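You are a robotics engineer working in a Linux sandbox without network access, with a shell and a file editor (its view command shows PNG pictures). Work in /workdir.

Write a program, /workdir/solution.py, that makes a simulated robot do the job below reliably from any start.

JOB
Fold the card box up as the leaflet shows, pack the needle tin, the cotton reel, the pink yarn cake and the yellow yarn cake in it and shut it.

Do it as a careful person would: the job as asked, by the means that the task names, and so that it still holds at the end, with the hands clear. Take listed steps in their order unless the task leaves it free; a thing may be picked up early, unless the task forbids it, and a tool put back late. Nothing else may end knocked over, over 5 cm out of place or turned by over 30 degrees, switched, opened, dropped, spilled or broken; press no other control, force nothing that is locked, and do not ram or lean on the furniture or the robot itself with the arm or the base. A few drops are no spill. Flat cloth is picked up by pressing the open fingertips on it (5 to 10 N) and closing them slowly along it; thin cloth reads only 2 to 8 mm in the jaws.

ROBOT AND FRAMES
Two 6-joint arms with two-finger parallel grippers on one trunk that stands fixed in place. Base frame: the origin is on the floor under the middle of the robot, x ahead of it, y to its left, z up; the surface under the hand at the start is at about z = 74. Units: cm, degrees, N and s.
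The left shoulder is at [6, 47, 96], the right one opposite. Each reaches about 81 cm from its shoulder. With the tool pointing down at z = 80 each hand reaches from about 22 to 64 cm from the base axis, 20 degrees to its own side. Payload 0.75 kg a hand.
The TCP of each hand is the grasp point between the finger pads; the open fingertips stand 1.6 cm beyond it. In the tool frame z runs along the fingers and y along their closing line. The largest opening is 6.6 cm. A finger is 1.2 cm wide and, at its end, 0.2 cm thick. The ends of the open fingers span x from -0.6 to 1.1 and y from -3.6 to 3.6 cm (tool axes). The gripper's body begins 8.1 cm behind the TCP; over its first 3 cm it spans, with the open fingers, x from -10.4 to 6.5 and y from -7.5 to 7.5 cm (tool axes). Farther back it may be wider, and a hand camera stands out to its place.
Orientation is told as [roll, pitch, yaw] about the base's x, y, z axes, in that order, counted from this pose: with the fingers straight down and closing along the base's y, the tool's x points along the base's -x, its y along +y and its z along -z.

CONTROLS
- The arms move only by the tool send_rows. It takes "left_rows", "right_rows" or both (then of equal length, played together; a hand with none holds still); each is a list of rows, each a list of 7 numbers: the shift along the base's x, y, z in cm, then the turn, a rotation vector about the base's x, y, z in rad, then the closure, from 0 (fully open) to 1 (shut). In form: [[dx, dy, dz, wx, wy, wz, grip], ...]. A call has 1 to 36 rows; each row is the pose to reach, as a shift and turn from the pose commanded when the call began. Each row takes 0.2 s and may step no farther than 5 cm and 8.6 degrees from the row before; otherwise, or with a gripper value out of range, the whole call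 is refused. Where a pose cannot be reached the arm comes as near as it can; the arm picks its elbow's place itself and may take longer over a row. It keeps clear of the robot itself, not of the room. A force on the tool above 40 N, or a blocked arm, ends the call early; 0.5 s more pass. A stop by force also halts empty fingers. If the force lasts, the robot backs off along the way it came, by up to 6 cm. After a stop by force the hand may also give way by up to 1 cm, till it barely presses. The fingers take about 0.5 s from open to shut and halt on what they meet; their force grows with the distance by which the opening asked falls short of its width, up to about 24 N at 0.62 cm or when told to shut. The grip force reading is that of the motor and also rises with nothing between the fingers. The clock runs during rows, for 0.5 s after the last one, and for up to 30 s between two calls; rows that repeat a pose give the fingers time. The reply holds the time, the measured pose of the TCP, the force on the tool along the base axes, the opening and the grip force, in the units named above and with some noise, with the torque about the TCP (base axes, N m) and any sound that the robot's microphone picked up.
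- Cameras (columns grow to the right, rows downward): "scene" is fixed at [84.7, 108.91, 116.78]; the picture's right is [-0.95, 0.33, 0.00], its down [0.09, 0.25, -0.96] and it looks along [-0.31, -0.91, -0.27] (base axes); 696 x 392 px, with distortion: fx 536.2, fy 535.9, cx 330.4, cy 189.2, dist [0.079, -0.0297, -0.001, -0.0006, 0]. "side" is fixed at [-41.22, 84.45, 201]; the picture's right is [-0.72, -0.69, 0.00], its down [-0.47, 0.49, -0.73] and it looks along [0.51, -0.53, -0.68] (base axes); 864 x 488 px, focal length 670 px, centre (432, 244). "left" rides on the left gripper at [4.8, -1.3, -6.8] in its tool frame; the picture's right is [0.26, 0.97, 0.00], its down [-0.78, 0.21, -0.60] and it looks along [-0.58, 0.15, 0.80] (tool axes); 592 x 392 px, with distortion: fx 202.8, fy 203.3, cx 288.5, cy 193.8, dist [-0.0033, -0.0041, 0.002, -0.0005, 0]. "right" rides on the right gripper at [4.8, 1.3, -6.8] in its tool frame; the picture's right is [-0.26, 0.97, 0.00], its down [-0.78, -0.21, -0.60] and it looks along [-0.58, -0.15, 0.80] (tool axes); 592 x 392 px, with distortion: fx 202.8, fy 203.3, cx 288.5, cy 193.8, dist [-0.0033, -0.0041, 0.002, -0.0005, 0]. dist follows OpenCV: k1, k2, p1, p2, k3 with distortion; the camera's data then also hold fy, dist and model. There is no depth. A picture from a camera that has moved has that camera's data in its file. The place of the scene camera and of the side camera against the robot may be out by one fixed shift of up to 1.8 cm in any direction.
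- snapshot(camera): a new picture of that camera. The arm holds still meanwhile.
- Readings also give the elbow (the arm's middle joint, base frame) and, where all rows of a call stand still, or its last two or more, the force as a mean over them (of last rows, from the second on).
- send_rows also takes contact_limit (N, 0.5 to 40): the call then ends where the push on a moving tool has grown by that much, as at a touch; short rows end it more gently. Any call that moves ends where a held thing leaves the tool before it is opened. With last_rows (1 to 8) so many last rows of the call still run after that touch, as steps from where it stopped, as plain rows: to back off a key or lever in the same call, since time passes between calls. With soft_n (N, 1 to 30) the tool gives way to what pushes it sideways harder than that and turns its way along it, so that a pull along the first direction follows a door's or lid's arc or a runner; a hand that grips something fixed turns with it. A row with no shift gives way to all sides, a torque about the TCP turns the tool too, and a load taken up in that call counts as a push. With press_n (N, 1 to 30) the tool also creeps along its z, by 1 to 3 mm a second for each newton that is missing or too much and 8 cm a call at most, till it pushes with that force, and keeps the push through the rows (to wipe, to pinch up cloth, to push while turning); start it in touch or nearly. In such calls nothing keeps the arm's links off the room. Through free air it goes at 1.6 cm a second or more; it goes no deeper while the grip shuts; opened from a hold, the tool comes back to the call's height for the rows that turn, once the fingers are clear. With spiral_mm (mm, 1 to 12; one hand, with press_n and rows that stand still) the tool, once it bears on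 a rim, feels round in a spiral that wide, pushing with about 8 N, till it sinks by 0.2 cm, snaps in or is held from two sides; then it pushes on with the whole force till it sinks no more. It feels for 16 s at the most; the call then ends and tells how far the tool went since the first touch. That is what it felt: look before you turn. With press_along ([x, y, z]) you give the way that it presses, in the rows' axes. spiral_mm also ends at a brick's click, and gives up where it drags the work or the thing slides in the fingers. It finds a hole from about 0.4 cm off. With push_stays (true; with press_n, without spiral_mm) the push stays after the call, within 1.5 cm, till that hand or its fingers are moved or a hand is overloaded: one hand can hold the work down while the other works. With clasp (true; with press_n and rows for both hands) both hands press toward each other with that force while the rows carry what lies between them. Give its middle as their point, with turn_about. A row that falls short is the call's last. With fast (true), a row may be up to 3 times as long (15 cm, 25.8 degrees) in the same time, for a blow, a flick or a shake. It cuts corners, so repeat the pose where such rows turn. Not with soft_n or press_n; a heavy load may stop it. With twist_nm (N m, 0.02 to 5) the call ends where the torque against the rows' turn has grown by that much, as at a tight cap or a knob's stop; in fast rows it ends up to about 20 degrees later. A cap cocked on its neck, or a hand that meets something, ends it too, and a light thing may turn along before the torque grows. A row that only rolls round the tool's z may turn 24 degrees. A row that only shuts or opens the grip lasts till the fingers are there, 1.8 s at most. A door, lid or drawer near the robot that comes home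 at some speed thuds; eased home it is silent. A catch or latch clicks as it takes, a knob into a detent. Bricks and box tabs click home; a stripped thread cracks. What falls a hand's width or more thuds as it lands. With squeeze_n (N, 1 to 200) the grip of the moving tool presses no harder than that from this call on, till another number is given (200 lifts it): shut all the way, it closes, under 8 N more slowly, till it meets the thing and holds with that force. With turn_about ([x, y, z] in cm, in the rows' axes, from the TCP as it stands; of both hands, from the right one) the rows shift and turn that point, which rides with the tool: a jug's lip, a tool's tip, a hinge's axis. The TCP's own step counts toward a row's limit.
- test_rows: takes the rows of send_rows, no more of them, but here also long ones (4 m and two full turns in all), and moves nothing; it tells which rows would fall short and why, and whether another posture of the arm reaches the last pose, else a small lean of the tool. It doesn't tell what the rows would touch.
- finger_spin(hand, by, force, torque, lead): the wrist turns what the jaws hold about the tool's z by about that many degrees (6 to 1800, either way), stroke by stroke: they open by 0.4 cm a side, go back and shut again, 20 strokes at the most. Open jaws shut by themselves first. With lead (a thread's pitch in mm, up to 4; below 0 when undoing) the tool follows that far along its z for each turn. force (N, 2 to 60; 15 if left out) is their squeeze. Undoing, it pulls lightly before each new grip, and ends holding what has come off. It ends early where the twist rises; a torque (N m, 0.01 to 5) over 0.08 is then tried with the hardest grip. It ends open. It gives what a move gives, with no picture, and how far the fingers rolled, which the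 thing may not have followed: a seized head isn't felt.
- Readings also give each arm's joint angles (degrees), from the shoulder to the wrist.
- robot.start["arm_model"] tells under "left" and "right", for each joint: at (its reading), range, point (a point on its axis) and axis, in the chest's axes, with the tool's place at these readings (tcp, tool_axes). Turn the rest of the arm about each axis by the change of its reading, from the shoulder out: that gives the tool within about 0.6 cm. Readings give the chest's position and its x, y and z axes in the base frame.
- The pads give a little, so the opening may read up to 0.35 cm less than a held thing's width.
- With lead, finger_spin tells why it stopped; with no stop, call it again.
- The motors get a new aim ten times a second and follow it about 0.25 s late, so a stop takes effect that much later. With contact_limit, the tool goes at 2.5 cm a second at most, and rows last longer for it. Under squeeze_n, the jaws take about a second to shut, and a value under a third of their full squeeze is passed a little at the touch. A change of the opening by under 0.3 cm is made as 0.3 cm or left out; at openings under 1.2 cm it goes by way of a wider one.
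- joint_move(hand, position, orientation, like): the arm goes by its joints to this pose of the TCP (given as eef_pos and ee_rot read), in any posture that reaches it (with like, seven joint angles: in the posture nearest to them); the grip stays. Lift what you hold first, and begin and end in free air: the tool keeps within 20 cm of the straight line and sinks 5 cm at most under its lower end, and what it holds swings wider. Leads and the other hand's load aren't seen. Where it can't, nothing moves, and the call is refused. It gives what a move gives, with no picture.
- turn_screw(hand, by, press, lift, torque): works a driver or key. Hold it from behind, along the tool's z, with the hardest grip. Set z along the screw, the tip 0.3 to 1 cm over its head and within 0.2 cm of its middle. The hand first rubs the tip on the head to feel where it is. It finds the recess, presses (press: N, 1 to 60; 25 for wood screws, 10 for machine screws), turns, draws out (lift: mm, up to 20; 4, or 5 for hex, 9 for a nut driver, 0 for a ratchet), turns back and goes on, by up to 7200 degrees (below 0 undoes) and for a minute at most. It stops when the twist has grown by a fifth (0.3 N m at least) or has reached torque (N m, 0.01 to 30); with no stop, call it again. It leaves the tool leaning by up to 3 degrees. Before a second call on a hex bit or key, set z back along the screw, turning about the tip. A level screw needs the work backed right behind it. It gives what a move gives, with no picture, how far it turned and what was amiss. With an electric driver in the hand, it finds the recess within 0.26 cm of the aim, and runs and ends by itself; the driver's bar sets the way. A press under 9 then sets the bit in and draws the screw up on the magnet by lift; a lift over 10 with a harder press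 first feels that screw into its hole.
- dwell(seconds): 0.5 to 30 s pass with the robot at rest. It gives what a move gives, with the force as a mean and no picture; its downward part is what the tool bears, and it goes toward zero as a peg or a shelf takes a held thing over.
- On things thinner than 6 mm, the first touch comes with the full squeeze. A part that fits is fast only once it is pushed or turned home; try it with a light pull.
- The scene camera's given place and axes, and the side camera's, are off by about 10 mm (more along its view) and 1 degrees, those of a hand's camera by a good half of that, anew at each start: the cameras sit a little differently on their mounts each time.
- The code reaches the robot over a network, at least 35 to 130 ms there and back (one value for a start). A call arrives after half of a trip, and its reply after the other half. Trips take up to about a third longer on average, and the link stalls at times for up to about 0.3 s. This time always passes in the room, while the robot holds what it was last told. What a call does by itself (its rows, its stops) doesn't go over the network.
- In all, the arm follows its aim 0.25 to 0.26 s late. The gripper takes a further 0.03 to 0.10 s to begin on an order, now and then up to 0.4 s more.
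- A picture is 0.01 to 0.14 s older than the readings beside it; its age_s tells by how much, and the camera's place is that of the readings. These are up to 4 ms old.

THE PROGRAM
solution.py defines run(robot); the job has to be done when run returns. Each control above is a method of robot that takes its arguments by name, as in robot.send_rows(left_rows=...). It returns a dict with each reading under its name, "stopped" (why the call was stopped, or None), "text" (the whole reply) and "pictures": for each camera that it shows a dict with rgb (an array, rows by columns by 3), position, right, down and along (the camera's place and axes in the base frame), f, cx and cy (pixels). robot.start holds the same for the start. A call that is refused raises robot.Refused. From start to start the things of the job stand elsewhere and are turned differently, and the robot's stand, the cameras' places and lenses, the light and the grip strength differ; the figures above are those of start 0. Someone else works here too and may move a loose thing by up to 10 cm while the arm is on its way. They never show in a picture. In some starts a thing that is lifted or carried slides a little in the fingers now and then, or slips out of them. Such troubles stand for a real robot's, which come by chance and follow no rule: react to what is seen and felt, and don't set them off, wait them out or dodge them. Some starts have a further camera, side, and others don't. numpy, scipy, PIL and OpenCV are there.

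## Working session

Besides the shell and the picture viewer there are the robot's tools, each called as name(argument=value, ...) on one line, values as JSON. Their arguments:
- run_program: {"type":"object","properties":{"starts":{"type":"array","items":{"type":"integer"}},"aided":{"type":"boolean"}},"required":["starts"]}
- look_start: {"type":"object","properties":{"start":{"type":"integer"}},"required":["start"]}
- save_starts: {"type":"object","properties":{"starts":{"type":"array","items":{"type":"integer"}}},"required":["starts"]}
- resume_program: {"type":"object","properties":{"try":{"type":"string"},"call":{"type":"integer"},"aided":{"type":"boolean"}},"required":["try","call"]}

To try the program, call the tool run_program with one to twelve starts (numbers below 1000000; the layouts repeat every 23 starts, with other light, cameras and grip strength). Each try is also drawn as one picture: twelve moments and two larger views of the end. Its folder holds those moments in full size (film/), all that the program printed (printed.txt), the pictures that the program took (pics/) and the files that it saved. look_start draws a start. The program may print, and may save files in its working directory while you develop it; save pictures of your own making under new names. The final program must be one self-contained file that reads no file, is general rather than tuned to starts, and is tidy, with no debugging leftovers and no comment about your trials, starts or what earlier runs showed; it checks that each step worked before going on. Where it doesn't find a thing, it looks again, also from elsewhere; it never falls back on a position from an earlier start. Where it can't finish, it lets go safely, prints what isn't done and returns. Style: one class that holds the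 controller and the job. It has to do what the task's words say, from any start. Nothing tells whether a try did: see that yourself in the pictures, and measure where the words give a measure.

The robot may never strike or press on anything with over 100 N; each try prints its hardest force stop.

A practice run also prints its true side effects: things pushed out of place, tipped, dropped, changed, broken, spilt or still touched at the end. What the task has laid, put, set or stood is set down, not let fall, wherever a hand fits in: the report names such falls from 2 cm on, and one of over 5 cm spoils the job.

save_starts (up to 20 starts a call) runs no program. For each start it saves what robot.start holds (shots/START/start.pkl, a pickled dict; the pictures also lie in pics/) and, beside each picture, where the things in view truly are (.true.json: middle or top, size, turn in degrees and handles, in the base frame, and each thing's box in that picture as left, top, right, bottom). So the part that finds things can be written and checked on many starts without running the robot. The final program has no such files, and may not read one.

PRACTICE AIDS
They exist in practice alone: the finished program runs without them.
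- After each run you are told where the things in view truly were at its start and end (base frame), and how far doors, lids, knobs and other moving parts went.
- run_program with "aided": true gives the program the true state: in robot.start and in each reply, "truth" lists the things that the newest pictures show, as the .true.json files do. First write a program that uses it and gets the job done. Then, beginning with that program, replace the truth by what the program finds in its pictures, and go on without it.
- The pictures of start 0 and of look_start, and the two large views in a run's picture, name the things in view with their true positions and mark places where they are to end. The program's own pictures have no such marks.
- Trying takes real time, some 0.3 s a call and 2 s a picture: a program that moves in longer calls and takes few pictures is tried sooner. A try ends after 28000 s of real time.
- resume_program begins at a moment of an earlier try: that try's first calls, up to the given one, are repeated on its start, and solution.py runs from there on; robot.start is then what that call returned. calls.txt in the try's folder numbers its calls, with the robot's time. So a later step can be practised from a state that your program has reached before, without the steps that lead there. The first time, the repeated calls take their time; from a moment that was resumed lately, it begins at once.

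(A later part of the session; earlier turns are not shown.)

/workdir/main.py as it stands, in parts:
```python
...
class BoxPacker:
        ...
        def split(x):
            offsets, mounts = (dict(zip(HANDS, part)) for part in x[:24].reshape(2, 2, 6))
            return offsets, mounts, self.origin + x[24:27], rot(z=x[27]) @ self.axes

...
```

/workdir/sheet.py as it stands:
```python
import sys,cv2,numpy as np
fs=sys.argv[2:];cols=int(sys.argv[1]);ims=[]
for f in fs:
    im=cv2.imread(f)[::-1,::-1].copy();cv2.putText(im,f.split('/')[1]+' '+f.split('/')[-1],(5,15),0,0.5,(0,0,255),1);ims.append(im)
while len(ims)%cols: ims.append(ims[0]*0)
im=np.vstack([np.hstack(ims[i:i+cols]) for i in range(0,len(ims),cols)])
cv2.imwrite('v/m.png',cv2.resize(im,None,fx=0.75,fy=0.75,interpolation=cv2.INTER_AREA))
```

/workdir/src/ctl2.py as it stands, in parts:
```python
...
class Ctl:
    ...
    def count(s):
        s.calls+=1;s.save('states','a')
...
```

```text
truly, at the start (base frame, cm): card box middle [37.1, -7.4, 74.1], turned 3.0 degrees; needle tin middle [38.4, -37.9, 74.9], turned -144.0 degrees; card box inside top [37.1, -7.2, 74.3], turned 3.0 degrees; cotton reel middle [26.9, -43.0, 75.1], turned -108.0 degrees; pink yarn cake middle [34.9, 33.6, 75.2], turned -70.0 degrees; yellow yarn cake middle [40.0, 47.9, 75.2], turned 56.0 degrees; card box wall top middle [37.9, -21.7, 74.1], turned to -0.0 degrees (shut 90.0, open 0.0); card box inner wall middle [38.0, -24.6, 74.1], turned to -0.0 degrees (shut 90.0, open 0.0); card box front wall middle [37.7, -18.7, 74.1], turned to -0.0 degrees (shut 90.0, open 0.0); card box left front ear middle [26.9, -19.2, 74.1], turned to -0.0 degrees (shut 90.0, open 0.0); card box left lid wing middle [26.2, 14.5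, 74.1], turned to 0.0 degrees (shut 90.0, open 0.0); card box left back ear middle [25.7, 3.3, 74.1], turned to 0.0 degrees (shut 90.0, open 0.0); card box lid middle [36.0, 14.7, 74.1], turned to 0.0 degrees (shut 90.0, open 0.0); card box back wall middle [36.5, 3.9, 74.1], turned to -0.0 degrees (shut 90.0, open 0.0); card box right front ear middle [48.5, -18.1, 74.1], turned to -0.0 degrees (shut 90.0, open 0.0); card box left side middle [26.3, -8.0, 74.1], turned to -0.0 degrees (shut 90.0, open 0.0)
truly, at the end (base frame, cm): card box middle [39.3, -0.2, 74.1], turned 1.0 degrees; needle tin middle [37.0, -3.9, 75.2], turned -179.0 degrees; cotton reel middle [43.6, -3.3, 75.4], turned -119.0 degrees; pink yarn cake middle [36.2, 2.7, 75.5], turned -52.0 degrees; yellow yarn cake middle [42.9, 2.6, 75.5], turned 56.0 degrees; card box wall top middle [39.3, -8.6, 79.5], turned to 86.0 degrees (shut 90.0, open 0.0); card box front wall middle [39.3, -8.9, 76.8], turned to 89.5 degrees (shut 90.0, open 0.0); card box inner wall middle [39.3, -8.2, 76.9], turned to 93.2 degrees (shut 90.0, open 0.0); card box lid flap middle [39.3, -7.7, 77.1], turned to 86.9 degrees (shut 90.0, open 0.0); card box left front ear middle [34.1, -8.6, 76.8], turned to 89.6 degrees (shut 90.0, open 0.0); card box right front ear middle [44.5, -8.5, 76.8], turned to 89.6 degrees (shut 90.0, open 0.0); card box lid middle [39.2, 0.5, 79.4], turned to 92.8 degrees (shut 90.0, open 0.0); card box back wall middle [39.2, 8.5, 76.8], turned to 87.7 degrees (shut 90.0, open 0.0); card box left back ear middle [34.0, 8.1, 76.8], turned to 89.7 degrees (shut 90.0, open 0.0); card box left lid wing middle [31.7, 0.1, 77.3], turned to 93.6 degrees (shut 90.0, open 0.0); card box right lid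 wing middle [46.7, 0.2, 77.3], turned to 95.9 degrees (shut 90.0, open 0.0)
truly, parts that move: card box wall top turns from 90 (shut) to 0 (open) degrees: -0 at the start, -0.1 to 97.7 on the way, 86 at the end; card box inner wall turns from 90 (shut) to 0 (open) degrees: -0 at the start, -0 to 109.6 on the way, 93.2 at the end; card box front wall turns from 90 (shut) to 0 (open) degrees: -0 at the start, -0.1 to 90.5 on the way, 89.5 at the end; card box left front ear turns from 90 (shut) to 0 (open) degrees: -0 at the start, -56.2 to 156.3 on the way, 89.6 at the end; card box left lid wing turns from 90 (shut) to 0 (open) degrees: 0 at the start, 0 to 158.3 on the way, 93.6 at the end; card box left back ear turns from 90 (shut) to 0 (open) degrees: 0 at the start, -56.2 to 156.1 on the way, 89.7 at the end; card box lid turns from 90 (shut) to 0 (open) degrees: 0 at the start, -1.5 to 92.8 on the way, 92.8 at the end; card box back wall turns from 90 (shut) to 0 (open) degrees: -0 at the start, -0.7 to 90.5 on the way, 87.7 at the end
The box is folded, packed and shut.

start 172: the program ran to its end; ended at 1079 s after 498 calls; force stops 0; side effects: none; picture: runs/120_start172/film.png
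truly, at the start (base frame, cm): card box middle [34.2, 4.4, 74.1], turned 11.0 degrees; needle tin middle [35.8, -35.1, 74.9], turned -16.0 degrees; card box inside top [34.2, 4.6, 74.3], turned 11.0 degrees; cotton reel middle [36.9, -21.2, 75.1], turned -39.0 degrees; pink yarn cake middle [28.7, 49.5, 75.2], turned 146.0 degrees; yellow yarn cake middle [47.9, 32.3, 75.2], turned 23.0 degrees; card box left front ear middle [25.8, -8.7, 74.1], turned to -0.0 degrees (shut 90.0, open 0.0); card box back wall middle [32.0, 15.5, 74.1], turned to -0.0 degrees (shut 90.0, open 0.0); card box lid middle [29.9, 26.1, 74.1], turned to 0.0 degrees (shut 90.0, open 0.0); card box right lid wing middle [39.4, 28.4, 74.1], turned to 0.0 degrees (shut 90.0, open 0.0); card box right back ear middle [42.6, 17.6, 74.1], turned to 0.0 degrees (shut 90.0, open 0.0); card box front wall middle [36.4, -6.7, 74.1], turned to -0.0 degrees (shut 90.0, open 0.0); card box wall top middle [37.0, -9.6, 74.1], turned to -0.0 degrees (shut 90.0, open 0.0); card box inner wall middle [37.6, -12.5, 74.1], turned to -0.0 degrees (shut 90.0, open 0.0); card box left side middle [23.6, 2.3, 74.1], turned to -0.0 degrees (shut 90.0, open 0.0); card box left lid wing middle [20.3, 24.6, 74.1], turned to 0.0 degrees (shut 90.0, open 0.0)
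truly, at the end (base frame, cm): card box middle [39.6, -0.6, 74.1], turned 0.0 degrees; needle tin middle [37.2, -4.1, 75.2], turned 0.0 degrees; card box inside top [39.6, -0.4, 74.3], turned 0.0 degrees; cotton reel middle [43.5, -3.8, 75.4], turned -26.0 degrees; pink yarn cake middle [36.7, 2.5, 75.5], turned 141.0 degrees; yellow yarn cake middle [42.9, 2.2, 75.5], turned 30.0 degrees; card box wall top middle [39.6, -9.0, 79.5], turned to 85.3 degrees (shut 90.0, open 0.0); card box front wall middle [39.6, -9.3, 76.8], turned to 89.5 degrees (shut 90.0, open 0.0); card box inner wall middle [39.6, -8.6, 76.9], turned to 93.9 degrees (shut 90.0, open 0.0); card box lid flap middle [39.6, -8.1, 77.1], turned to 87.1 degrees (shut 90.0, open 0.0); card box right front ear middle [44.8, -9.0, 76.8], turned to 89.6 degrees (shut 90.0, open 0.0); card box left front ear middle [34.4, -8.9, 76.8], turned to 89.6 degrees (shut 90.0, open 0.0); card box lid middle [39.6, 0.1, 79.4], turned to 92.7 degrees (shut 90.0, open 0.0); card box back wall middle [39.7, 8.2, 76.8], turned to 87.7 degrees (shut 90.0, open 0.0); card box left back ear middle [34.5, 7.8, 76.8], turned to 89.6 degrees (shut 90.0, open 0.0); card box right lid wing middle [47.1, -0.3, 77.3], turned to 96.4 degrees (shut 90.0, open 0.0)
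truly, parts that move: card box left front ear turns from 90 (shut) to 0 (open) degrees: -0 at the start, -65.7 to 155.6 on the way, 89.6 at the end; card box back wall turns from 90 (shut) to 0 (open) degrees: -0 at the start, -1 to 90.5 on the way, 87.7 at the end; card box lid turns from 90 (shut) to 0 (open) degrees: 0 at the start, -1.6 to 92.7 on the way, 92.7 at the end; card box right lid wing turns from 90 (shut) to 0 (open) degrees: 0 at the start, 0 to 162.9 on the way, 96.4 at the end; card box right back ear turns from 90 (shut) to 0 (open) degrees: 0 at the start, -50.7 to 154.3 on the way, 89.5 at the end; card box front wall turns from 90 (shut) to 0 (open) degrees: -0 at the start, -0.1 to 90.5 on the way, 89.5 at the end; card box wall top turns from 90 (shut) to 0 (open) degrees: -0 at the start, -0 to 98.5 on the way, 85.3 at the end; card box inner wall turns from 90 (shut) to 0 (open) degrees: -0 at the start, -0 to 109.4 on the way, 93.9 at the end
The box is folded, packed and shut.

start 190: the program ran to its end; ended at 1089 s after 510 calls; force stops 0; side effects: none; picture: runs/120_start190/film.png
truly, at the start (base frame, cm): card box middle [44.0, -10.1, 74.1], turned 171.0 degrees; needle tin middle [58.7, -46.3, 74.9], turned -111.0 degrees; card box inside top [44.0, -10.2, 74.3], turned 171.0 degrees; cotton reel middle [24.2, -21.4, 75.1], turned 126.0 degrees; pink yarn cake middle [38.4, 36.7, 75.2], turned 55.0 degrees; yellow yarn cake middle [57.1, 36.7, 75.2], turned -28.0 degrees; card box right back ear middle [31.6, -19.5, 74.1], turned to 0.0 degrees (shut 90.0, open 0.0); card box right front ear middle [35.1, 2.7, 74.1], turned to -0.0 degrees (shut 90.0, open 0.0); card box back wall middle [42.2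, -21.2, 74.1], turned to -0.0 degrees (shut 90.0, open 0.0); card box right lid wing middle [30.8, -30.7, 74.1], turned to 0.0 degrees (shut 90.0, open 0.0); card box lid middle [40.5, -31.9, 74.1], turned to 0.0 degrees (shut 90.0, open 0.0); card box inner wall middle [46.7, 7.0, 74.1], turned to -0.0 degrees (shut 90.0, open 0.0); card box wall top middle [46.2, 4.1, 74.1], turned to -0.0 degrees (shut 90.0, open 0.0); card box right side middle [33.3, -8.4, 74.1], turned to -0.0 degrees (shut 90.0, open 0.0); card box front wall middle [45.8, 1.1, 74.1], turned to -0.0 degrees (shut 90.0, open 0.0); card box left back ear middle [52.9, -22.9, 74.1], turned to 0.0 degrees (shut 90.0, open 0.0)
truly, at the end (base frame, cm): card box middle [39.6, 0.3, 74.1], turned 180.0 degrees; needle tin middle [37.0, -3.2, 75.2], turned 180.0 degrees; card box inside top [39.6, 0.2, 74.3], turned 180.0 degrees; cotton reel middle [44.1, -2.9, 75.4], turned 128.0 degrees; pink yarn cake middle [36.5, 3.3, 75.5], turned 73.0 degrees; yellow yarn cake middle [43.2, 3.2, 75.5], turned -17.0 degrees; card box wall top middle [39.6, 8.7, 79.5], turned to 84.6 degrees (shut 90.0, open 0.0); card box front wall middle [39.6, 9.0, 76.8], turned to 89.5 degrees (shut 90.0, open 0.0); card box inner wall middle [39.6, 8.3, 76.9], turned to 94.6 degrees (shut 90.0, open 0.0); card box lid flap middle [39.6, 7.9, 77.1], turned to 86.8 degrees (shut 90.0, open 0.0); card box right front ear middle [34.4, 8.7, 76.8], turned to 89.6 degrees (shut 90.0, open 0.0); card box left front ear middle [44.8, 8.7, 76.8], turned to 89.6 degrees (shut 90.0, open 0.0); card box lid middle [39.6, -0.4, 79.3], turned to 93.0 degrees (shut 90.0, open 0.0); card box back wall middle [39.5, -8.4, 76.8], turned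 to 87.7 degrees (shut 90.0, open 0.0); card box right back ear middle [34.3, -8.0, 76.8], turned to 89.6 degrees (shut 90.0, open 0.0); card box left back ear middle [44.7, -8.0, 76.8], turned to 89.9 degrees (shut 90.0, open 0.0)
truly, parts that move: card box right back ear turns from 90 (shut) to 0 (open) degrees: 0 at the start, -53.9 to 155.8 on the way, 89.6 at the end; card box right front ear turns from 90 (shut) to 0 (open) degrees: -0 at the start, -54 to 156.5 on the way, 89.6 at the end; card box back wall turns from 90 (shut) to 0 (open) degrees: -0 at the start, -0.5 to 90.5 on the way, 87.7 at the end; card box right lid wing turns from 90 (shut) to 0 (open) degrees: 0 at the start, 0 to 162.3 on the way, 96.3 at the end; card box lid turns from 90 (shut) to 0 (open) degrees: 0 at the start, -1.5 to 93 on the way, 93 at the end; card box inner wall turns from 90 (shut) to 0 (open) degrees: -0 at the start, -0.1 to 110.3 on the way, 94.6 at the end; card box wall top turns from 90 (shut) to 0 (open) degrees: -0 at the start, -0.1 to 97.6 on the way, 84.6 at the end; card box right side turns from 90 (shut) to 0 (open) degrees: -0 at the start, -0 to 153.4 on the way, 89.9 at the end
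The box is folded, packed and shut.
```

```bash
cd /workdir; for d in runs/120_start*; do echo $d $(grep -c . $d/calls.txt) $(grep joint_move $d/calls.txt | tail -n +3 | cut -c1-40 | sed 's/ s joint_move//' | tr '\n' '|'); done; cat > packs.py <<'E'
import sys,glob
for d in sorted(glob.glob(f'runs/{sys.argv[1]}_start*')):
    L=[l.split() for l in open(d+'/calls.txt')]
    s=''.join({'send_rows':'.','snapshot':'S','test_rows':'t','dwell':'w','joint_move':'J'}[l[3]] for l in L)
    i=s.rindex('w',0,s.rindex('w'))
    print(d[-3:],'clear',s[38:s.index('w')].count('t'),'pack',s[i:s.rindex('S',0,s.rindex('w'))+1])
E
python3 packs.py 117; python3 packs.py 120; L=""; for s in 161 162 163 165 169 190; do L="$L $(ls runs/120_start$s/pics/*.png | tail -2 | head -1)"; done; python3 sheet.py 3 $L
```

```text
runs/120_start159 475 232 511.2|255 552.2|
runs/120_start160 498 256 538.5|260 542.7|
runs/120_start161 486 246 544.0|250 548.4|
runs/120_start162 510 267 558.7|290 598.2|
runs/120_start163 528 281 603.5|285 608.1|
runs/120_start164 492 269 587.0|273 591.4|
runs/120_start165 520 256 552.2|279 592.9|
runs/120_start166 491 266 561.3|270 565.7|
runs/120_start168 504 261 551.2|284 591.0|
runs/120_start169 487 244 521.9|248 526.2|421 889.2|423 893.2|
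runs/120_start172 498 255 546.0|278 587.5|
runs/120_start190 510 268 567.1|291 606.4|
147 clear 2 pack w...S.....S.........St.St.........S.St.St.........S.St.S.t..........S.St.S.t..........S.S
148 clear 4 pack w...S.....S.........St.St.........S.St.St.........S.St.S.t..........S.St.S.t..........S.S
150 clear 2 pack w...S.....S.........St.St.........S.St.St.........S.St.S.t..........S.S.t.St..........S.S
151 clear 2 pack w...S.....S.........St.St.........S.St.St........St.S...S.t.St.........S.St.S.t..........S.St.S.t..........S.S
152 clear 4 pack w...S.....S.........St.St........St.S...S.t.St.........S.St.St.........S.St.S.t..........S.St.S.t..........S.S
153 clear 0 pack w...S.....S.........St.St.........S.St.St.........S.St.S.t..........S.St.S.t..........S.S
154 clear 2 pack w...S.....S.........St.St........St.St..St.........S.St.St.........S.St.S.t..........S.St.S.t..........S.S
155 clear 2 pack w...S.....S.........St.St.........S.St.St.........S.St.S.t..........S.St.S.t..........S.S
156 clear 4 pack w...S.....S.........St.St.........S.St.St.........S.St.S.t..........S.St.S.t..........S.S
157 clear 4 pack w...S.....S.........St.St.........S.St.St.........S.St.S.t..........S.St.S.t..........S.S
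158 clear 9 pack w...S.....S.........St.St.........S.St.St.........S.St.S.t..........S.St.S.t..........S.S
167 clear 2 pack w...S.....S.........St.S.t..........S.St.S.t..........S.St.St.........S.St.St.........S.S
159 clear 2 pack w...S.....S.........St.St.........S.St.St.........S.St.S.t..........S.St.S.t..........S.S
160 clear 4 pack w...S.....S.........Sttt.St.........S.St.St.........S.St.S.t..........S.St.S.t..........S.S
161 clear 0 pack w...S.....S.........St.St.........S.St.St........St.St..St.........S.S.t.St..........S.St.S.t..........S.S
162 clear 4 pack w...S.....S.........St.St.........S.St.St.........S.St.S.t..........S.St.S.t..........S.S
163 clear 4 pack w...S.....S.........St.St.........S.St.St........St.S...S.S.t.St.........S.St.S.t..........S.St.S.t..........S.S
164 clear 2 pack w...S.....S.........St.St.........S.St.St.........S.St.S.t..........S.St.S.t..........S.S
165 clear 2 pack w...S.....S.........St.St........St.S...S.t.St.........S.St.St.........S.St.S.t..........S.S.t.St..........S.S
166 clear 6 pack w...S.....S.........St.St.........S.Stt.Stt.........S.St.S.t..........S.St.S.t..........S.S
168 clear 4 pack w...S.....S.........St.S.t..........S.St.S.t..........S.St.St.........S.St.St.........S.S
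169 clear 2 pack w...S.....S.........St.St.........S.St.St.........S.St.S.t......J.J.St.St..S.t..........S.St.S.t..........S.S
172 clear 4 pack w...S.....S.........St.St.........S.St.St.........S.St.S.t..........S.St.S.t..........S.S
190 clear 2 pack w...S.....S.........St.S.t..........S.St.S.t..........S.St.St.........S.St.St.........S.S
```

View /workdir/v/m.png

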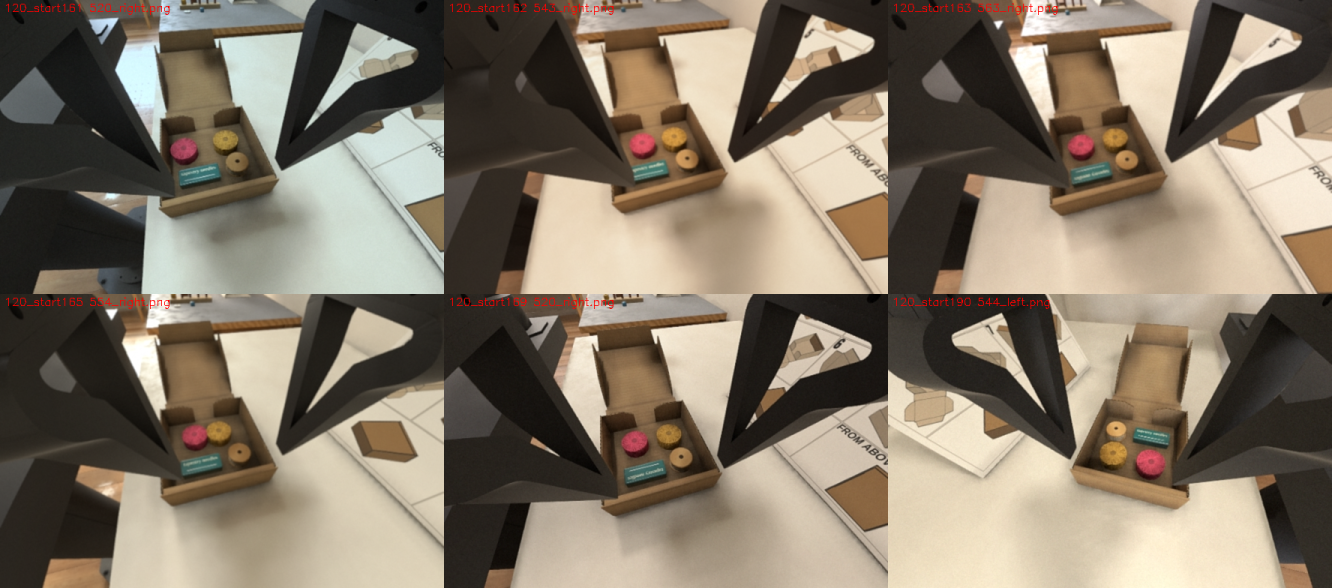

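```bash
cd /workdir; sed -n 408,424p runs/120_start169/calls.txt | sed 's/ s send_rows//' | tr '\n' '|'; cat > regrasp.py <<'E'
import glob,sys
out=[]
for d in sys.argv[1:]:
    d=glob.glob(f'runs/*_start{d}')[-1]
    L=[l.split() for l in open(d+'/calls.txt')]
    s=''.join({'send_rows':'.','snapshot':'S','test_rows':'t','dwell':'w','joint_move':'J'}[l[3]] for l in L)
    P=[f for f in sorted(glob.glob(d+'/pics/*.png')) if '/000_' not in f]
    i=s.rindex('w',0,s.rindex('w'))
    j=s.find('St........St',i)
    if j<0: j=s.find('S.t......J',i)
    k=s[:j].count('S')
    out+=[P[k],P[k+2]]
print(' '.join(out))
E
python3 sheet.py 4 $(python3 regrasp.py 169 151 154 161 163 165)
```

```text
408 872.9|409 873.0 s snapshot|410 873.3 s test_rows|411 877.1|412 877.2 s snapshot|413 879.0|414 879.1 s test_rows|415 880.7|416 882.0|417 883.4|418 886.2|419 887.6|420 888.4|421 889.2 s joint_move|422 892.4|423 893.2 s joint_move|424 895.4|
```

View /workdir/v/m.png

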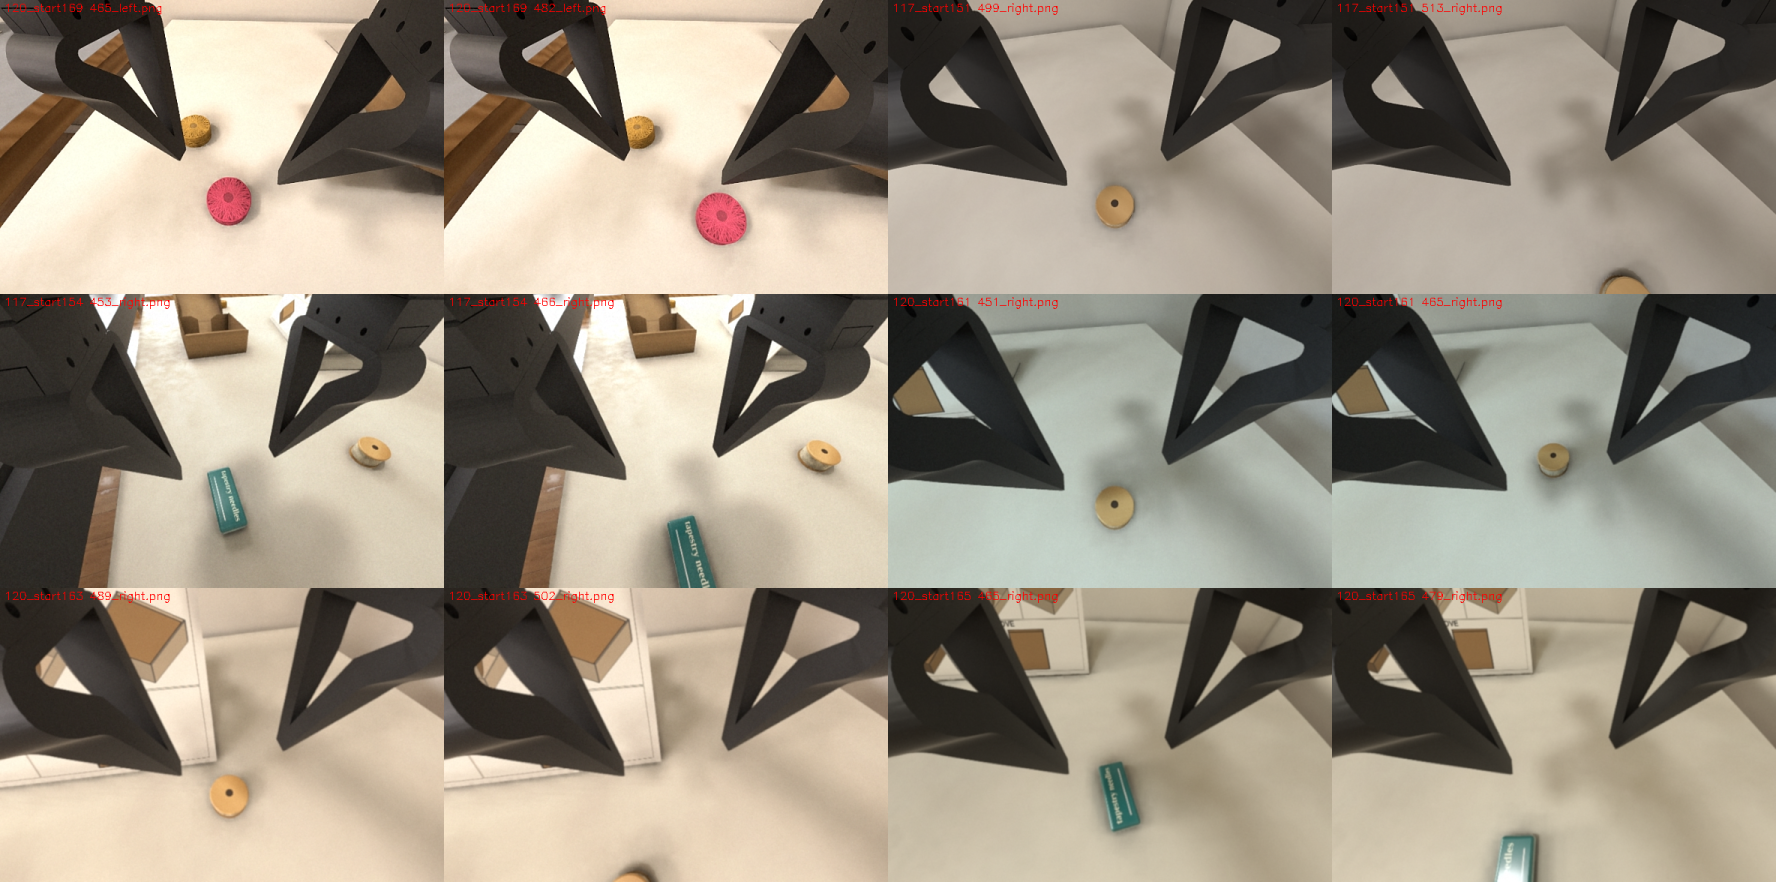

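```bash
cd /workdir && md5sum solution.py main.py solution_117.py && wc -l solution.py && python3 -m pyflakes solution.py 2>/dev/null; grep -n -i -E "open\(|pickle|truth|imwrite|debug|TODO|start [0-9]|trial" solution.py | head -20; ls
```

```text
ffdbc72d0925eec459ff4a9c562c5d43  solution.py
ffdbc72d0925eec459ff4a9c562c5d43  main.py
ffdbc72d0925eec459ff4a9c562c5d43  solution_117.py
1529 solution.py
__pycache__
ba.py
build.sh
cal.pkl
cal.py
cal2.py
clear.py
clr.py
col.py
colsc.py
colsc2.py
colstat.py
cover.py
cover2.py
cover3.py
crops.py
db.py
db2.py
db3.py
dev.py
drag_stats.py
drags.py
dry.py
e1.py
e2.py
e3.py
ed.py
edge.py
fing.py
fit.py
geo.py
hm.py
hs.py
hs2.py
kp.py
lay.py
lg.sh
lock_stats.py
main.py
mk.sh
mkdev.sh
mont.py
outline.pkl
packs.py
pics
probe.py
prog
prog_088
prog_094
prog_107
prog_111
prog_117
rect.py
regrasp.py
runs
sheet.py
shots
side_stats.py
solution.py
solution_095.py
solution_107.py
solution_111.py
solution_117.py
src
start0
summ.py
t_dbg.py
t_drag.py
t_drag2.py
t_e2.py
t_edge.py
t_float.py
t_g.py
t_in.py
t_lid.py
t_look.py
t_pts.py
t_ref.py
t_roll.py
t_sh.py
t_slots.py
t_start.py
t_th.py
t_tmp.py
tips.py
tops.py
tuck_stats.py
v
vw.py
x1.py
```

```bash
cd /workdir && sed -n 1,420p solution.py
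```

```text
"""Fold a card box along its creases, pack four things into it and shut it.

Units are cm, degrees and N.  Moves are given for the fingertips in the box frame: its origin lies
on the table under the middle of the box's floor, y runs toward the lid and x away from the robot.
The hand on the lid's side is the back hand, the other one the front hand.  Where the lid lies to
the right, the frame is a mirror image and the hands swap their parts.
"""
import re
from collections import namedtuple
from functools import partial
from types import SimpleNamespace

import cv2
import numpy as np
from scipy.ndimage import map_coordinates
from scipy.spatial.transform import Rotation

# The arms.
HANDS = {'left': 1, 'right': -1}
SHOULDER = {'left': np.array([6.0, 47.0, 96.0]), 'right': np.array([6.0, -47.0, 96.0])}
ELBOW_OFFSET, LINK, WRIST_TO_TCP = 5.95, 30.0, 19.98
WRIST_REACH = 58.3
JOINT_LOW = np.array([-174, -103, 3, -174, -104, -172.5])
JOINT_HIGH = np.array([174, 69, 177, 174, 125, 172.5])
JOINT_STIFFNESS = np.array([50, 330, 300, 12, 42, 12.0])  # N m / rad
JOINT_FRICTION = np.array([0.25, 0.23, 0.24, 0.1, 0.11, 0.22])  # lag that it causes, unloaded
GEAR_FRICTION = np.array([0.3, 0.42, 0.35, 0.2, 0.2, 0.2])  # further lag, as a part of the load's
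OFFSET_SPREAD = np.array([1.2, 0.7, 0.8, 2.0, 1.5, 2.5])  # how wrong a joint's reading may be
MOUNT_SPREAD = np.array([0.4, 0.4, 0.4, 0.8, 0.8, 0.8])  # the same for a hand camera's mount
TOOL_DOWN = np.diag([-1.0, 1.0, -1.0])
FINGERTIP = np.array([0.36, 0.0, 1.63])
OPEN = 6.6

# The work place, in the base frame with y counted toward the lid.
TABLE_HEIGHT = 74.0
NEAR_X, FAR_X = 37.7, 39.7
FOLDING_Y, LID_Y, PACKING_Y = -2.3, -12.0, 0.0
WORK_AREA = np.array([[20.0, -30.0], [55.5, 36.0]])
# Places to look from, for the left hand: fingertip, then the arguments of lean().
SURVEY = [((47, 40, 20), (0, 0, 180)), ((38, 24, 18), (0, 0, 90)), ((42, 8, 14), (0, 0, 135)),
          ((33, 2, 20), (0, 0, 200)), ((38, -2, 14), (90, 35, 180)), ((40, 10, 16), (90, 25, 260)),
          ((34, 26, 22), (0, 0, 180)), ((30, 42, 20), (0, 0, 180))]
SEARCH = [((36, 34, 22), (0, 0, 180)), ((50, 32, 20), (0, 0, 165)), ((46, 34, 22), (0, 0, 225)),
          ((50, 48, 20), (0, 0, 180)), ((30, 48, 20), (0, 0, 180)), ((28, 24, 20), (0, 0, 180)),
          ((30, 14, 22), (0, 0, 90)), ((34, 18, 22), (0, 0, 135)), ((40, 12, 22), (0, 0, 180)),
          ((42, 12, 22), (0, 0, 225))]

# The things, in the order of packing.  Colours are log(red / green) and log(green / blue) against
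# the table's; a slot is a place in the box, with y counted to the robot's left.
Thing = namedtuple('Thing', 'length width height grips redness yellowness slot')
THINGS = {'needle tin': Thing(7.0, 3.0, 1.8, [3.0, 1.8], (-2, -0.15), (-0.3, 0.2), (-2.5, -3.5)),
          'cotton reel': Thing(4.0, 4.0, 2.3, [3.7], (0.05, 0.3), (0.17, 0.47), (4.3, -3.0)),
          'pink yarn cake': Thing(4.8, 4.8, 2.4, [4.7], (0.42, 2), (-0.6, 0.1), (-3.0, 2.7)),
          'yellow yarn cake': Thing(4.8, 4.8, 2.4, [4.7], (0.05, 0.4), (0.42, 2), (3.6, 2.7))}

# A fingertip place, a tool orientation, an opening and a force to exert; None keeps what is set.
Way = namedtuple('Way', 'tip tool opening push', defaults=(None,) * 4)
NO_PUSH = np.zeros(3)
INSIDE, OUTSIDE = 1, -1
COMPASS = np.array([(np.cos(a), np.sin(a), 0) for a in np.radians(np.arange(0, 360, 15))])


def vec(*values):
    return np.array(values, float)


def unit(v):
    return v / np.maximum(np.linalg.norm(v, axis=-1, keepdims=True), 1e-9)


def sind(angle):
    return np.sin(np.radians(angle))


def cosd(angle):
    return np.cos(np.radians(angle))


def heading(v):
    return np.degrees(np.arctan2(v[1], v[0]))


def wrapped(angle):
    return (angle + 180) % 360 - 180


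def rot(x=0.0, y=0.0, z=0.0):
    """The rotation matrix of a rotation vector."""
    return cv2.Rodrigues(np.radians(vec(x, y, z)))[0]


def turn_between(first, second):
    return Rotation.from_matrix(second @ first.T).as_rotvec(degrees=True)


def lean(toward, tilt, camera):
    """The tool pointing down, its body tilted toward one heading, its camera toward another."""
    return rot(-tilt * sind(toward), tilt * cosd(toward)) @ rot(z=camera - 180) @ TOOL_DOWN


def robust_step(misfit, x, spread, scale, weight=1.0):
    """One step toward the x that keeps misfit(x) small, outliers aside, and x within its spread."""
    error = misfit(x)
    slope = np.column_stack([(misfit(x + e) - error) * 1e3 for e in np.eye(len(x)) * 1e-3])
    step = np.zeros(len(x))
    for _ in range(8):
        weighted = slope.T * (weight / (scale ** 2 + (error + slope @ step) ** 2))
        covariance = np.linalg.inv(weighted @ slope + np.diag(spread ** -2.0))
        step = -covariance @ (weighted @ error + x / spread ** 2)
    return x + step, np.sqrt(np.diag(covariance))


def panel(parent, crease, outward, corners):
    """A panel of the flat blank, with points along its rim and the rim's direction at each."""
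    corners = np.array(corners, float)
    if cv2.contourArea(corners.astype(np.float32), oriented=True) < 0:
        corners = corners[::-1]
    rim, along = [], []
    for start, end in zip(corners, np.roll(corners, -1, axis=0)):
        count = int(np.linalg.norm(end - start) / 0.6) + 1
        rim += [[*(start + (end - start) * (i + 0.5) / count), 0] for i in range(count)]
        along += [[*unit(end - start), 0]] * count
    return SimpleNamespace(parent=parent, crease=vec(*crease, 0), rim=np.array(rim),
                           along=np.array(along), axis=np.cross(vec(*outward, 0), vec(0, 0, 1)))


def blank():
    """The panels of the blank, parents first.  Paired ones carry the sign of their x."""
    def across(parent, crease, *half):
        outward = (0, np.sign(half[-1][1] - crease))
        return panel(parent, (0, crease), outward, [*half, *[(-x, y) for x, y in half[::-1]]])

    panels = {
        'floor': across(None, -8.66, (8.15, -8.66), (8.15, 8.66)),
        'front wall': across('floor', -8.66, (8.15, -8.66), (8.15, -13.98)),
        'wall top': across('front wall', -13.98, (7.75, -13.98), (7.75, -14.64)),
        'inner wall': across('wall top', -14.64, (7.75, -14.64), (7.75, -19.78), (5.9, -19.78),
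                             (5.9, -20.09), (2.9, -20.09), (2.9, -19.78)),
        'back wall': across('floor', 8.66, (8.15, 8.66), (8.15, 13.94)),
        'lid': across('back wall', 13.94, (7.85, 13.94), (7.85, 30.25)),
        'flap': across('lid', 30.25, (7.27, 30.25), (6.07, 34.83))}
    for s in (1, -1):
        panels['side', s] = panel('floor', (s * 8.15, 0), (s, 0), vec(s, 1) * [
            (8.15, -8.31), (13.47, -8.31), (13.47, 8.31), (8.15, 8.31)])
        for end, k in (('front ear', -1), ('back ear', 1)):
            panels[end, s] = panel(('side', s), (0, k * 8.31), (0, k), vec(s, k) * [
                (8.5, 8.31), (13.28, 8.31), (13.28, 12.34), (12.28, 14.35), (8.5, 14.35)])
        panels['wing', s] = panel('lid', (s * 7.7, 0), (s, 0), vec(s, 1) * [
            (7.7, 14.3), (9.28, 15.1), (10.89, 17.0), (12.22, 19.52), (12.22, 27.91), (7.7, 29.7)])
    return panels


PANELS = blank()
HALF_CARD = 0.14
TRAY_GRIP = vec(0, -8.33, 2.5)
TRAY_FOLDS = {'front wall': 89.5, 'wall top': 85.0, 'inner wall': 95.0,
              **{(name, s): 89.5 for name in ('side', 'front ear', 'back ear') for s in (1, -1)}}
# For a side that stands under an angle: how far to bend it and for how many seconds.
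SIDE_BENDS = [(60, 130, 1), (82, 150, 9), (90, 154, 9)]
# The lid as it lies open, as it springs back from an attempt to shut it, ajar and shut.
LID_STATES = [{'back wall': wall, 'lid': lid, 'flap': flap}
              for wall, lid, flap in ((25, 0, 70), (54, 48, 60), (85, 62, 40), (89, 89, 90))]
LID_PANELS = ('lid', 'flap', ('wing', 1), ('wing', -1))


class BoxPacker:
    """The controller of both arms and the job that it does."""

    def __init__(self, robot):
        self.robot = robot
        self.readings = robot.start
        self.sounds = ''
        self.tints = {}
        self.offsets = {hand: np.zeros(6) for hand in HANDS}
        self.mounts = {hand: np.zeros(6) for hand in HANDS}
        self.goal, self.slack, self.sent, self.push = {}, {}, {}, {}
        self.opening = {hand: OPEN for hand in HANDS}
        self.adrift = set()
        self.start_from_readings()
        self.origin, self.axes, self.mirror = vec(0, 0, TABLE_HEIGHT), np.eye(3), 1
        self.front, self.back = 'right', 'left'
        self.table_edge = 15.0
        self.angles = {name: 0.0 for name in PANELS}
        self.places = {}
        self.surveyed = []
        self.carrying = False

    # The arm's geometry and give.

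    @staticmethod
    def arm(hand, joints):
        """The TCP, the tool's axes and each joint's axis and place, in the base frame."""
        s = -HANDS[hand]
        root = rot(z=s * joints[0])
        upper = root @ rot(y=joints[1])
        fore = upper @ rot(y=joints[2])
        rolled = fore @ rot(z=s * joints[3])
        tool = rolled @ rot(y=joints[4]) @ rot(z=s * joints[5])
        shoulder = SHOULDER[hand]
        elbow = shoulder + upper @ vec(ELBOW_OFFSET, 0, LINK)
        wrist = elbow + LINK * fore[:, 2]
        axes = np.array([s * root[:, 2], root[:, 1], root[:, 1], s * fore[:, 2], rolled[:, 1],
                         s * tool[:, 2]])
        places = np.array([shoulder, shoulder, elbow, wrist, wrist, wrist])
        return wrist + WRIST_TO_TCP * tool[:, 2], tool, axes, places

    def joints_for(self, hand, tip, tool):
        """The joint readings for a pose in the box frame; the tool leans in where it's too far."""
        tip = self.origin + self.axes @ tip - SHOULDER[hand]
        tool = self.axes @ tool * vec(1, self.mirror, 1)
        for _ in range(100):
            wrist = tip - tool @ (FINGERTIP + vec(0, 0, WRIST_TO_TCP))
            if np.linalg.norm(wrist) < WRIST_REACH:
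                break
            tool = rot(*0.3 * unit(np.cross(tip, wrist))) @ tool
        else:
            raise RuntimeError('a place is out of reach')
        upper, kink = np.hypot(ELBOW_OFFSET, LINK), heading((LINK, ELBOW_OFFSET))
        bend = np.degrees(np.arccos((wrist @ wrist - upper ** 2 - LINK ** 2) / (2 * upper * LINK)))
        pitch = (heading((wrist[2], np.hypot(*wrist[:2])))
                 - heading((upper + LINK * cosd(bend), LINK * sind(bend))))
        rest = (rot(z=heading(wrist)) @ rot(y=pitch + bend)).T @ tool
        s, flip = -HANDS[hand], -1 if rest[0, 2] < 0 and rest[2, 2] > cosd(28) else 1
        joints = vec(s * heading(wrist), pitch - kink, bend + kink, s * heading(flip * rest[:, 2]),
                     flip * np.degrees(np.arccos(rest[2, 2])),
                     s * heading(flip * vec(-rest[2, 0], rest[2, 1])))
        return np.clip(joints - self.offsets[hand], JOINT_LOW, JOINT_HIGH)

    def deflection(self, hand, joints, push):
        """How far the soft joints must be told ahead to bear the arm's weight and exert a push."""
        tcp, tool, axes, places = self.arm(hand, joints)
        upper, fore = (places[2] - places[1]) / LINK, (places[3] - places[2]) / LINK
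        x, z, none = tool[:, 0], tool[:, 2], np.zeros(3)
        levers = np.array([none, 0.99 * upper + 0.58 * fore + 0.31 * z, 0.68 * fore + 0.12 * z,
                           0.53 * z, 0.14 * z + 0.1 * x, none])
        weight = (np.cross(levers, vec(0, 0, 1)) * axes).sum(1)
        torque = (np.cross(tcp + tool @ FINGERTIP - places, push) * axes).sum(1) / 100
        return weight + np.degrees(torque / JOINT_STIFFNESS)

    def joints(self, hand):
        return np.delete(self.readings[hand + '_joint angles'], 2)

    def box_pose(self, hand, joints):
        tcp, tool = self.arm(hand, joints + self.offsets[hand])[:2]
        return ((tcp + tool @ FINGERTIP - self.origin) @ self.axes,
                self.axes.T @ tool * vec(1, self.mirror, 1))

    def tip(self, hand):
        """Where the point between the fingertips is."""
        return self.box_pose(hand, self.joints(hand))[0]

    def aim(self, hand):
        """What the hand was last told."""
        return Way(*self.box_pose(hand, self.goal[hand]), self.opening[hand], self.push[hand])

    def gap(self, hand):
        return self.readings[hand + '_opening']

    def in_box_frame(self, place):
        return (vec(place[0], place[1], self.origin[2]) - self.origin) @ self.axes

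    # Moving.

    def note(self, reply):
        self.readings = reply
        self.sounds += ' '.join(re.findall('heard: .*', reply['text']))

    def start_from_readings(self):
        """Guess the commanded poses where they are unknown: at the start and after a stop."""
        for hand in HANDS:
            joints = self.joints(hand)
            self.goal[hand], self.slack[hand], self.push[hand] = joints, np.zeros(6), NO_PUSH
            self.sent[hand] = self.arm(hand, joints + self.deflection(hand, joints, NO_PUSH))[:2]
        self.adrift = set(HANDS)

    def anchor(self, hand):
        """In free air, make a guessed command certain by giving it as an absolute pose."""
        if hand in self.adrift:
            tcp, tool = self.sent[hand]
            angles = Rotation.from_matrix(tool @ TOOL_DOWN).as_euler('xyz', degrees=True)
            self.note(self.robot.joint_move(hand=hand, position=tcp.tolist(),
                                            orientation=angles.tolist(),
                                            like=self.readings[hand + '_joint angles']))
            self.adrift.remove(hand)

    def move(self, ways, step=2.5, turn=7.0, hold=0, **options):
        """Take hands through lists of ways together, at so many cm and degrees a row."""
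        last = {hand: self.aim(hand) for hand in ways}
        targets = {hand: [] for hand in ways}
        for leg in zip(*ways.values()):
            spans, count = {}, 1
            for hand, way in zip(ways, leg):
                start = last[hand]
                end = Way(*[old if new is None else new for old, new in zip(start, way)])
                first, final = (self.joints_for(hand, w.tip, w.tool) for w in (start, end))
                if np.abs(final - first).max() > 180 and min(start.tip[2], end.tip[2]) < 6:
                    raise RuntimeError('the wrist would have to turn right round')
                count = max(count, np.linalg.norm(end.tip - start.tip) / step,
                            np.linalg.norm(turn_between(start.tool, end.tool)) / turn,
                            np.abs(final - first).max() / 9,
                            np.linalg.norm(end.push - start.push) / 5)
                spans[hand], last[hand] = (start, end, first, final), end
            for part in np.linspace(0, 1, int(np.ceil(count - 1e-3)) + 1)[1:]:
                for hand, (start, end, first, final) in spans.items():
                    tip, _, opening, push = (a + part * (b - a) for a, b in zip(start, end))
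                    tool = self.box_pose(hand, first + part * (final - first))[1]
                    targets[hand].append((self.joints_for(hand, tip, tool), opening, push))
        self.play({hand: self.commands(hand, row + row[-1:] * hold)
                   for hand, row in targets.items()}, options)

    def commands(self, hand, targets):
        """The poses to command so that weight, push and friction leave the arm at its targets."""
        poses = []
        for joints, opening, push in targets:
            self.slack[hand] = np.clip(self.slack[hand] + 10 * (joints - self.goal[hand]), -1, 1)
            self.goal[hand], self.opening[hand], self.push[hand] = joints, opening, push
            load = self.deflection(hand, joints, self.axes @ push)
            lag = self.slack[hand] * (JOINT_FRICTION + GEAR_FRICTION * np.abs(load))
            closure = float(np.clip(1 - opening / OPEN, 0, 1))
            poses.append((*self.arm(hand, joints + load + lag)[:2], closure))
        return poses

    def play(self, poses, options):
        """Send commanded poses as rows, halving the steps that are too long for one."""
        poses = [dict(zip(poses, row)) for row in zip(*poses.values())]
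        while poses:
            before, count = self.sent, 0
            while count < min(len(poses), 36):
                row = poses[count]
                turns = {hand: turn_between(before[hand][1], row[hand][1]) for hand in row}
                if any(np.linalg.norm(row[hand][0] - before[hand][0]) > 4.9
                       or np.linalg.norm(turns[hand]) > 8.5 for hand in row):
                    poses.insert(count, {hand: ((before[hand][0] + row[hand][0]) / 2,
                                                rot(*turns[hand] / 2) @ before[hand][1],
                                                row[hand][2]) for hand in row})
                else:
                    before, count = row, count + 1
            rows = {hand + '_rows': [self.as_row(hand, *row[hand]) for row in poses[:count]]
                    for hand in before}
            self.note(self.robot.send_rows(**rows, **options))
            self.sent = {**self.sent, **{hand: pose[:2] for hand, pose in before.items()}}
            text = self.readings['text']
            if 'left the tool' in text and not self.carrying:
                count = int(re.search(r'stopped in row (\d+)', text).group(1)) - 1
                kept = dict(self.goal), dict(self.slack), dict(self.push)
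                self.start_from_readings()
                self.goal, self.slack, self.push = kept
            elif self.readings['stopped'] or 'out of reach' in text:
                self.start_from_readings()
                raise RuntimeError('a move was stopped')
            poses = poses[count:]

    def as_row(self, hand, tcp, tool, closure):
        turn = np.radians(turn_between(self.sent[hand][1], tool))
        return [*(tcp - self.sent[hand][0]).tolist(), *turn.tolist(), closure]

    def go(self, hand, *ways, **options):
        self.move({hand: ways}, **options)

    def wait(self, seconds):
        self.note(self.robot.dwell(seconds=seconds))

    def clear_height(self):
        """A height at which the fingertips pass over the box and the things."""
        return max(9.0, max(part.rim[:, 2].max() for part in self.shape(self.angles).values()) + 3)

    def travel(self, hand, way, hold=0):
        """Go up, over and down to a way."""
        start = self.aim(hand).tip
        height = self.clear_height()
        if start[2] < height - 0.5:
            self.go(hand, Way(vec(*start[:2], height), push=NO_PUSH))
        self.anchor(hand)
        above = vec(*way.tip[:2], max(height, way.tip[2]))
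        self.go(hand, way._replace(tip=above), way, step=3.5, hold=hold)

    def stand_by(self, hand, y=None):
        """Take a hand out of the other one's way."""
        home = 1 if hand == self.back else -1
        way = Way(vec(0, y or 4 + 26 * home, 19), lean(0, 0, 90 * home), OPEN)
        now = self.aim(hand)
        if np.linalg.norm(now.tip - way.tip) > 1.5 or (now.tool * way.tool).sum() < 2.97:
            self.travel(hand, way)

    def press(self, hand, x, y, tool, opening, force):
        """Hold the card down on the table."""
        self.travel(hand, Way(vec(x, y, 8), tool, opening))
        self.go(hand, Way(vec(x, y, 1.5)), Way(vec(x, y, 0.5)), Way(push=vec(0, 0, -force)), step=2)

    def back_off(self):
        """Stop pushing, let go and take both hands up."""
        self.carrying = False
        for hand in HANDS:
            try:
                opening = min(self.gap(hand) + 1.5, OPEN)
                self.go(hand, Way(opening=opening, push=NO_PUSH), hold=3, squeeze_n=200)
                tip = self.aim(hand).tip
                self.go(hand, Way(vec(*tip[:2], max(tip[2], 18))), step=1.5)
            except (RuntimeError, self.robot.Refused):
                continue

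    # Pictures.

    def snapshot(self, hand):
        return self.read_picture(hand, self.robot.snapshot(camera=hand)['pictures'][hand])

    def read_picture(self, hand, picture):
        """A picture with its camera, its colours against the table's and what each pixel shows."""
        rgb = picture['rgb'].astype(np.float32)
        view = SimpleNamespace(hand=hand, joints=self.joints(hand), dist=vec(*picture['dist']),
                               focal=vec(picture['f'], picture['fy']),
                               centre=vec(picture['cx'], picture['cy']),
                               sharp=cv2.GaussianBlur(rgb, (0, 0), 0.6))
        self.place_camera(view, self.offsets[hand], self.mounts[hand])
        logs = np.log(cv2.GaussianBlur(rgb, (0, 0), 1.0) + 4)
        on_table = self.rectified(view, logs, np.arange(30, 57), np.arange(-55, 56)).reshape(-1, 3)
        on_table = on_table[on_table[:, 2] > 0]
        if len(on_table) < 100:
            on_table = logs.reshape(-1, 3)
        bright = on_table[on_table[:, 2] > np.percentile(on_table[:, 2], 97) - 0.25]
```

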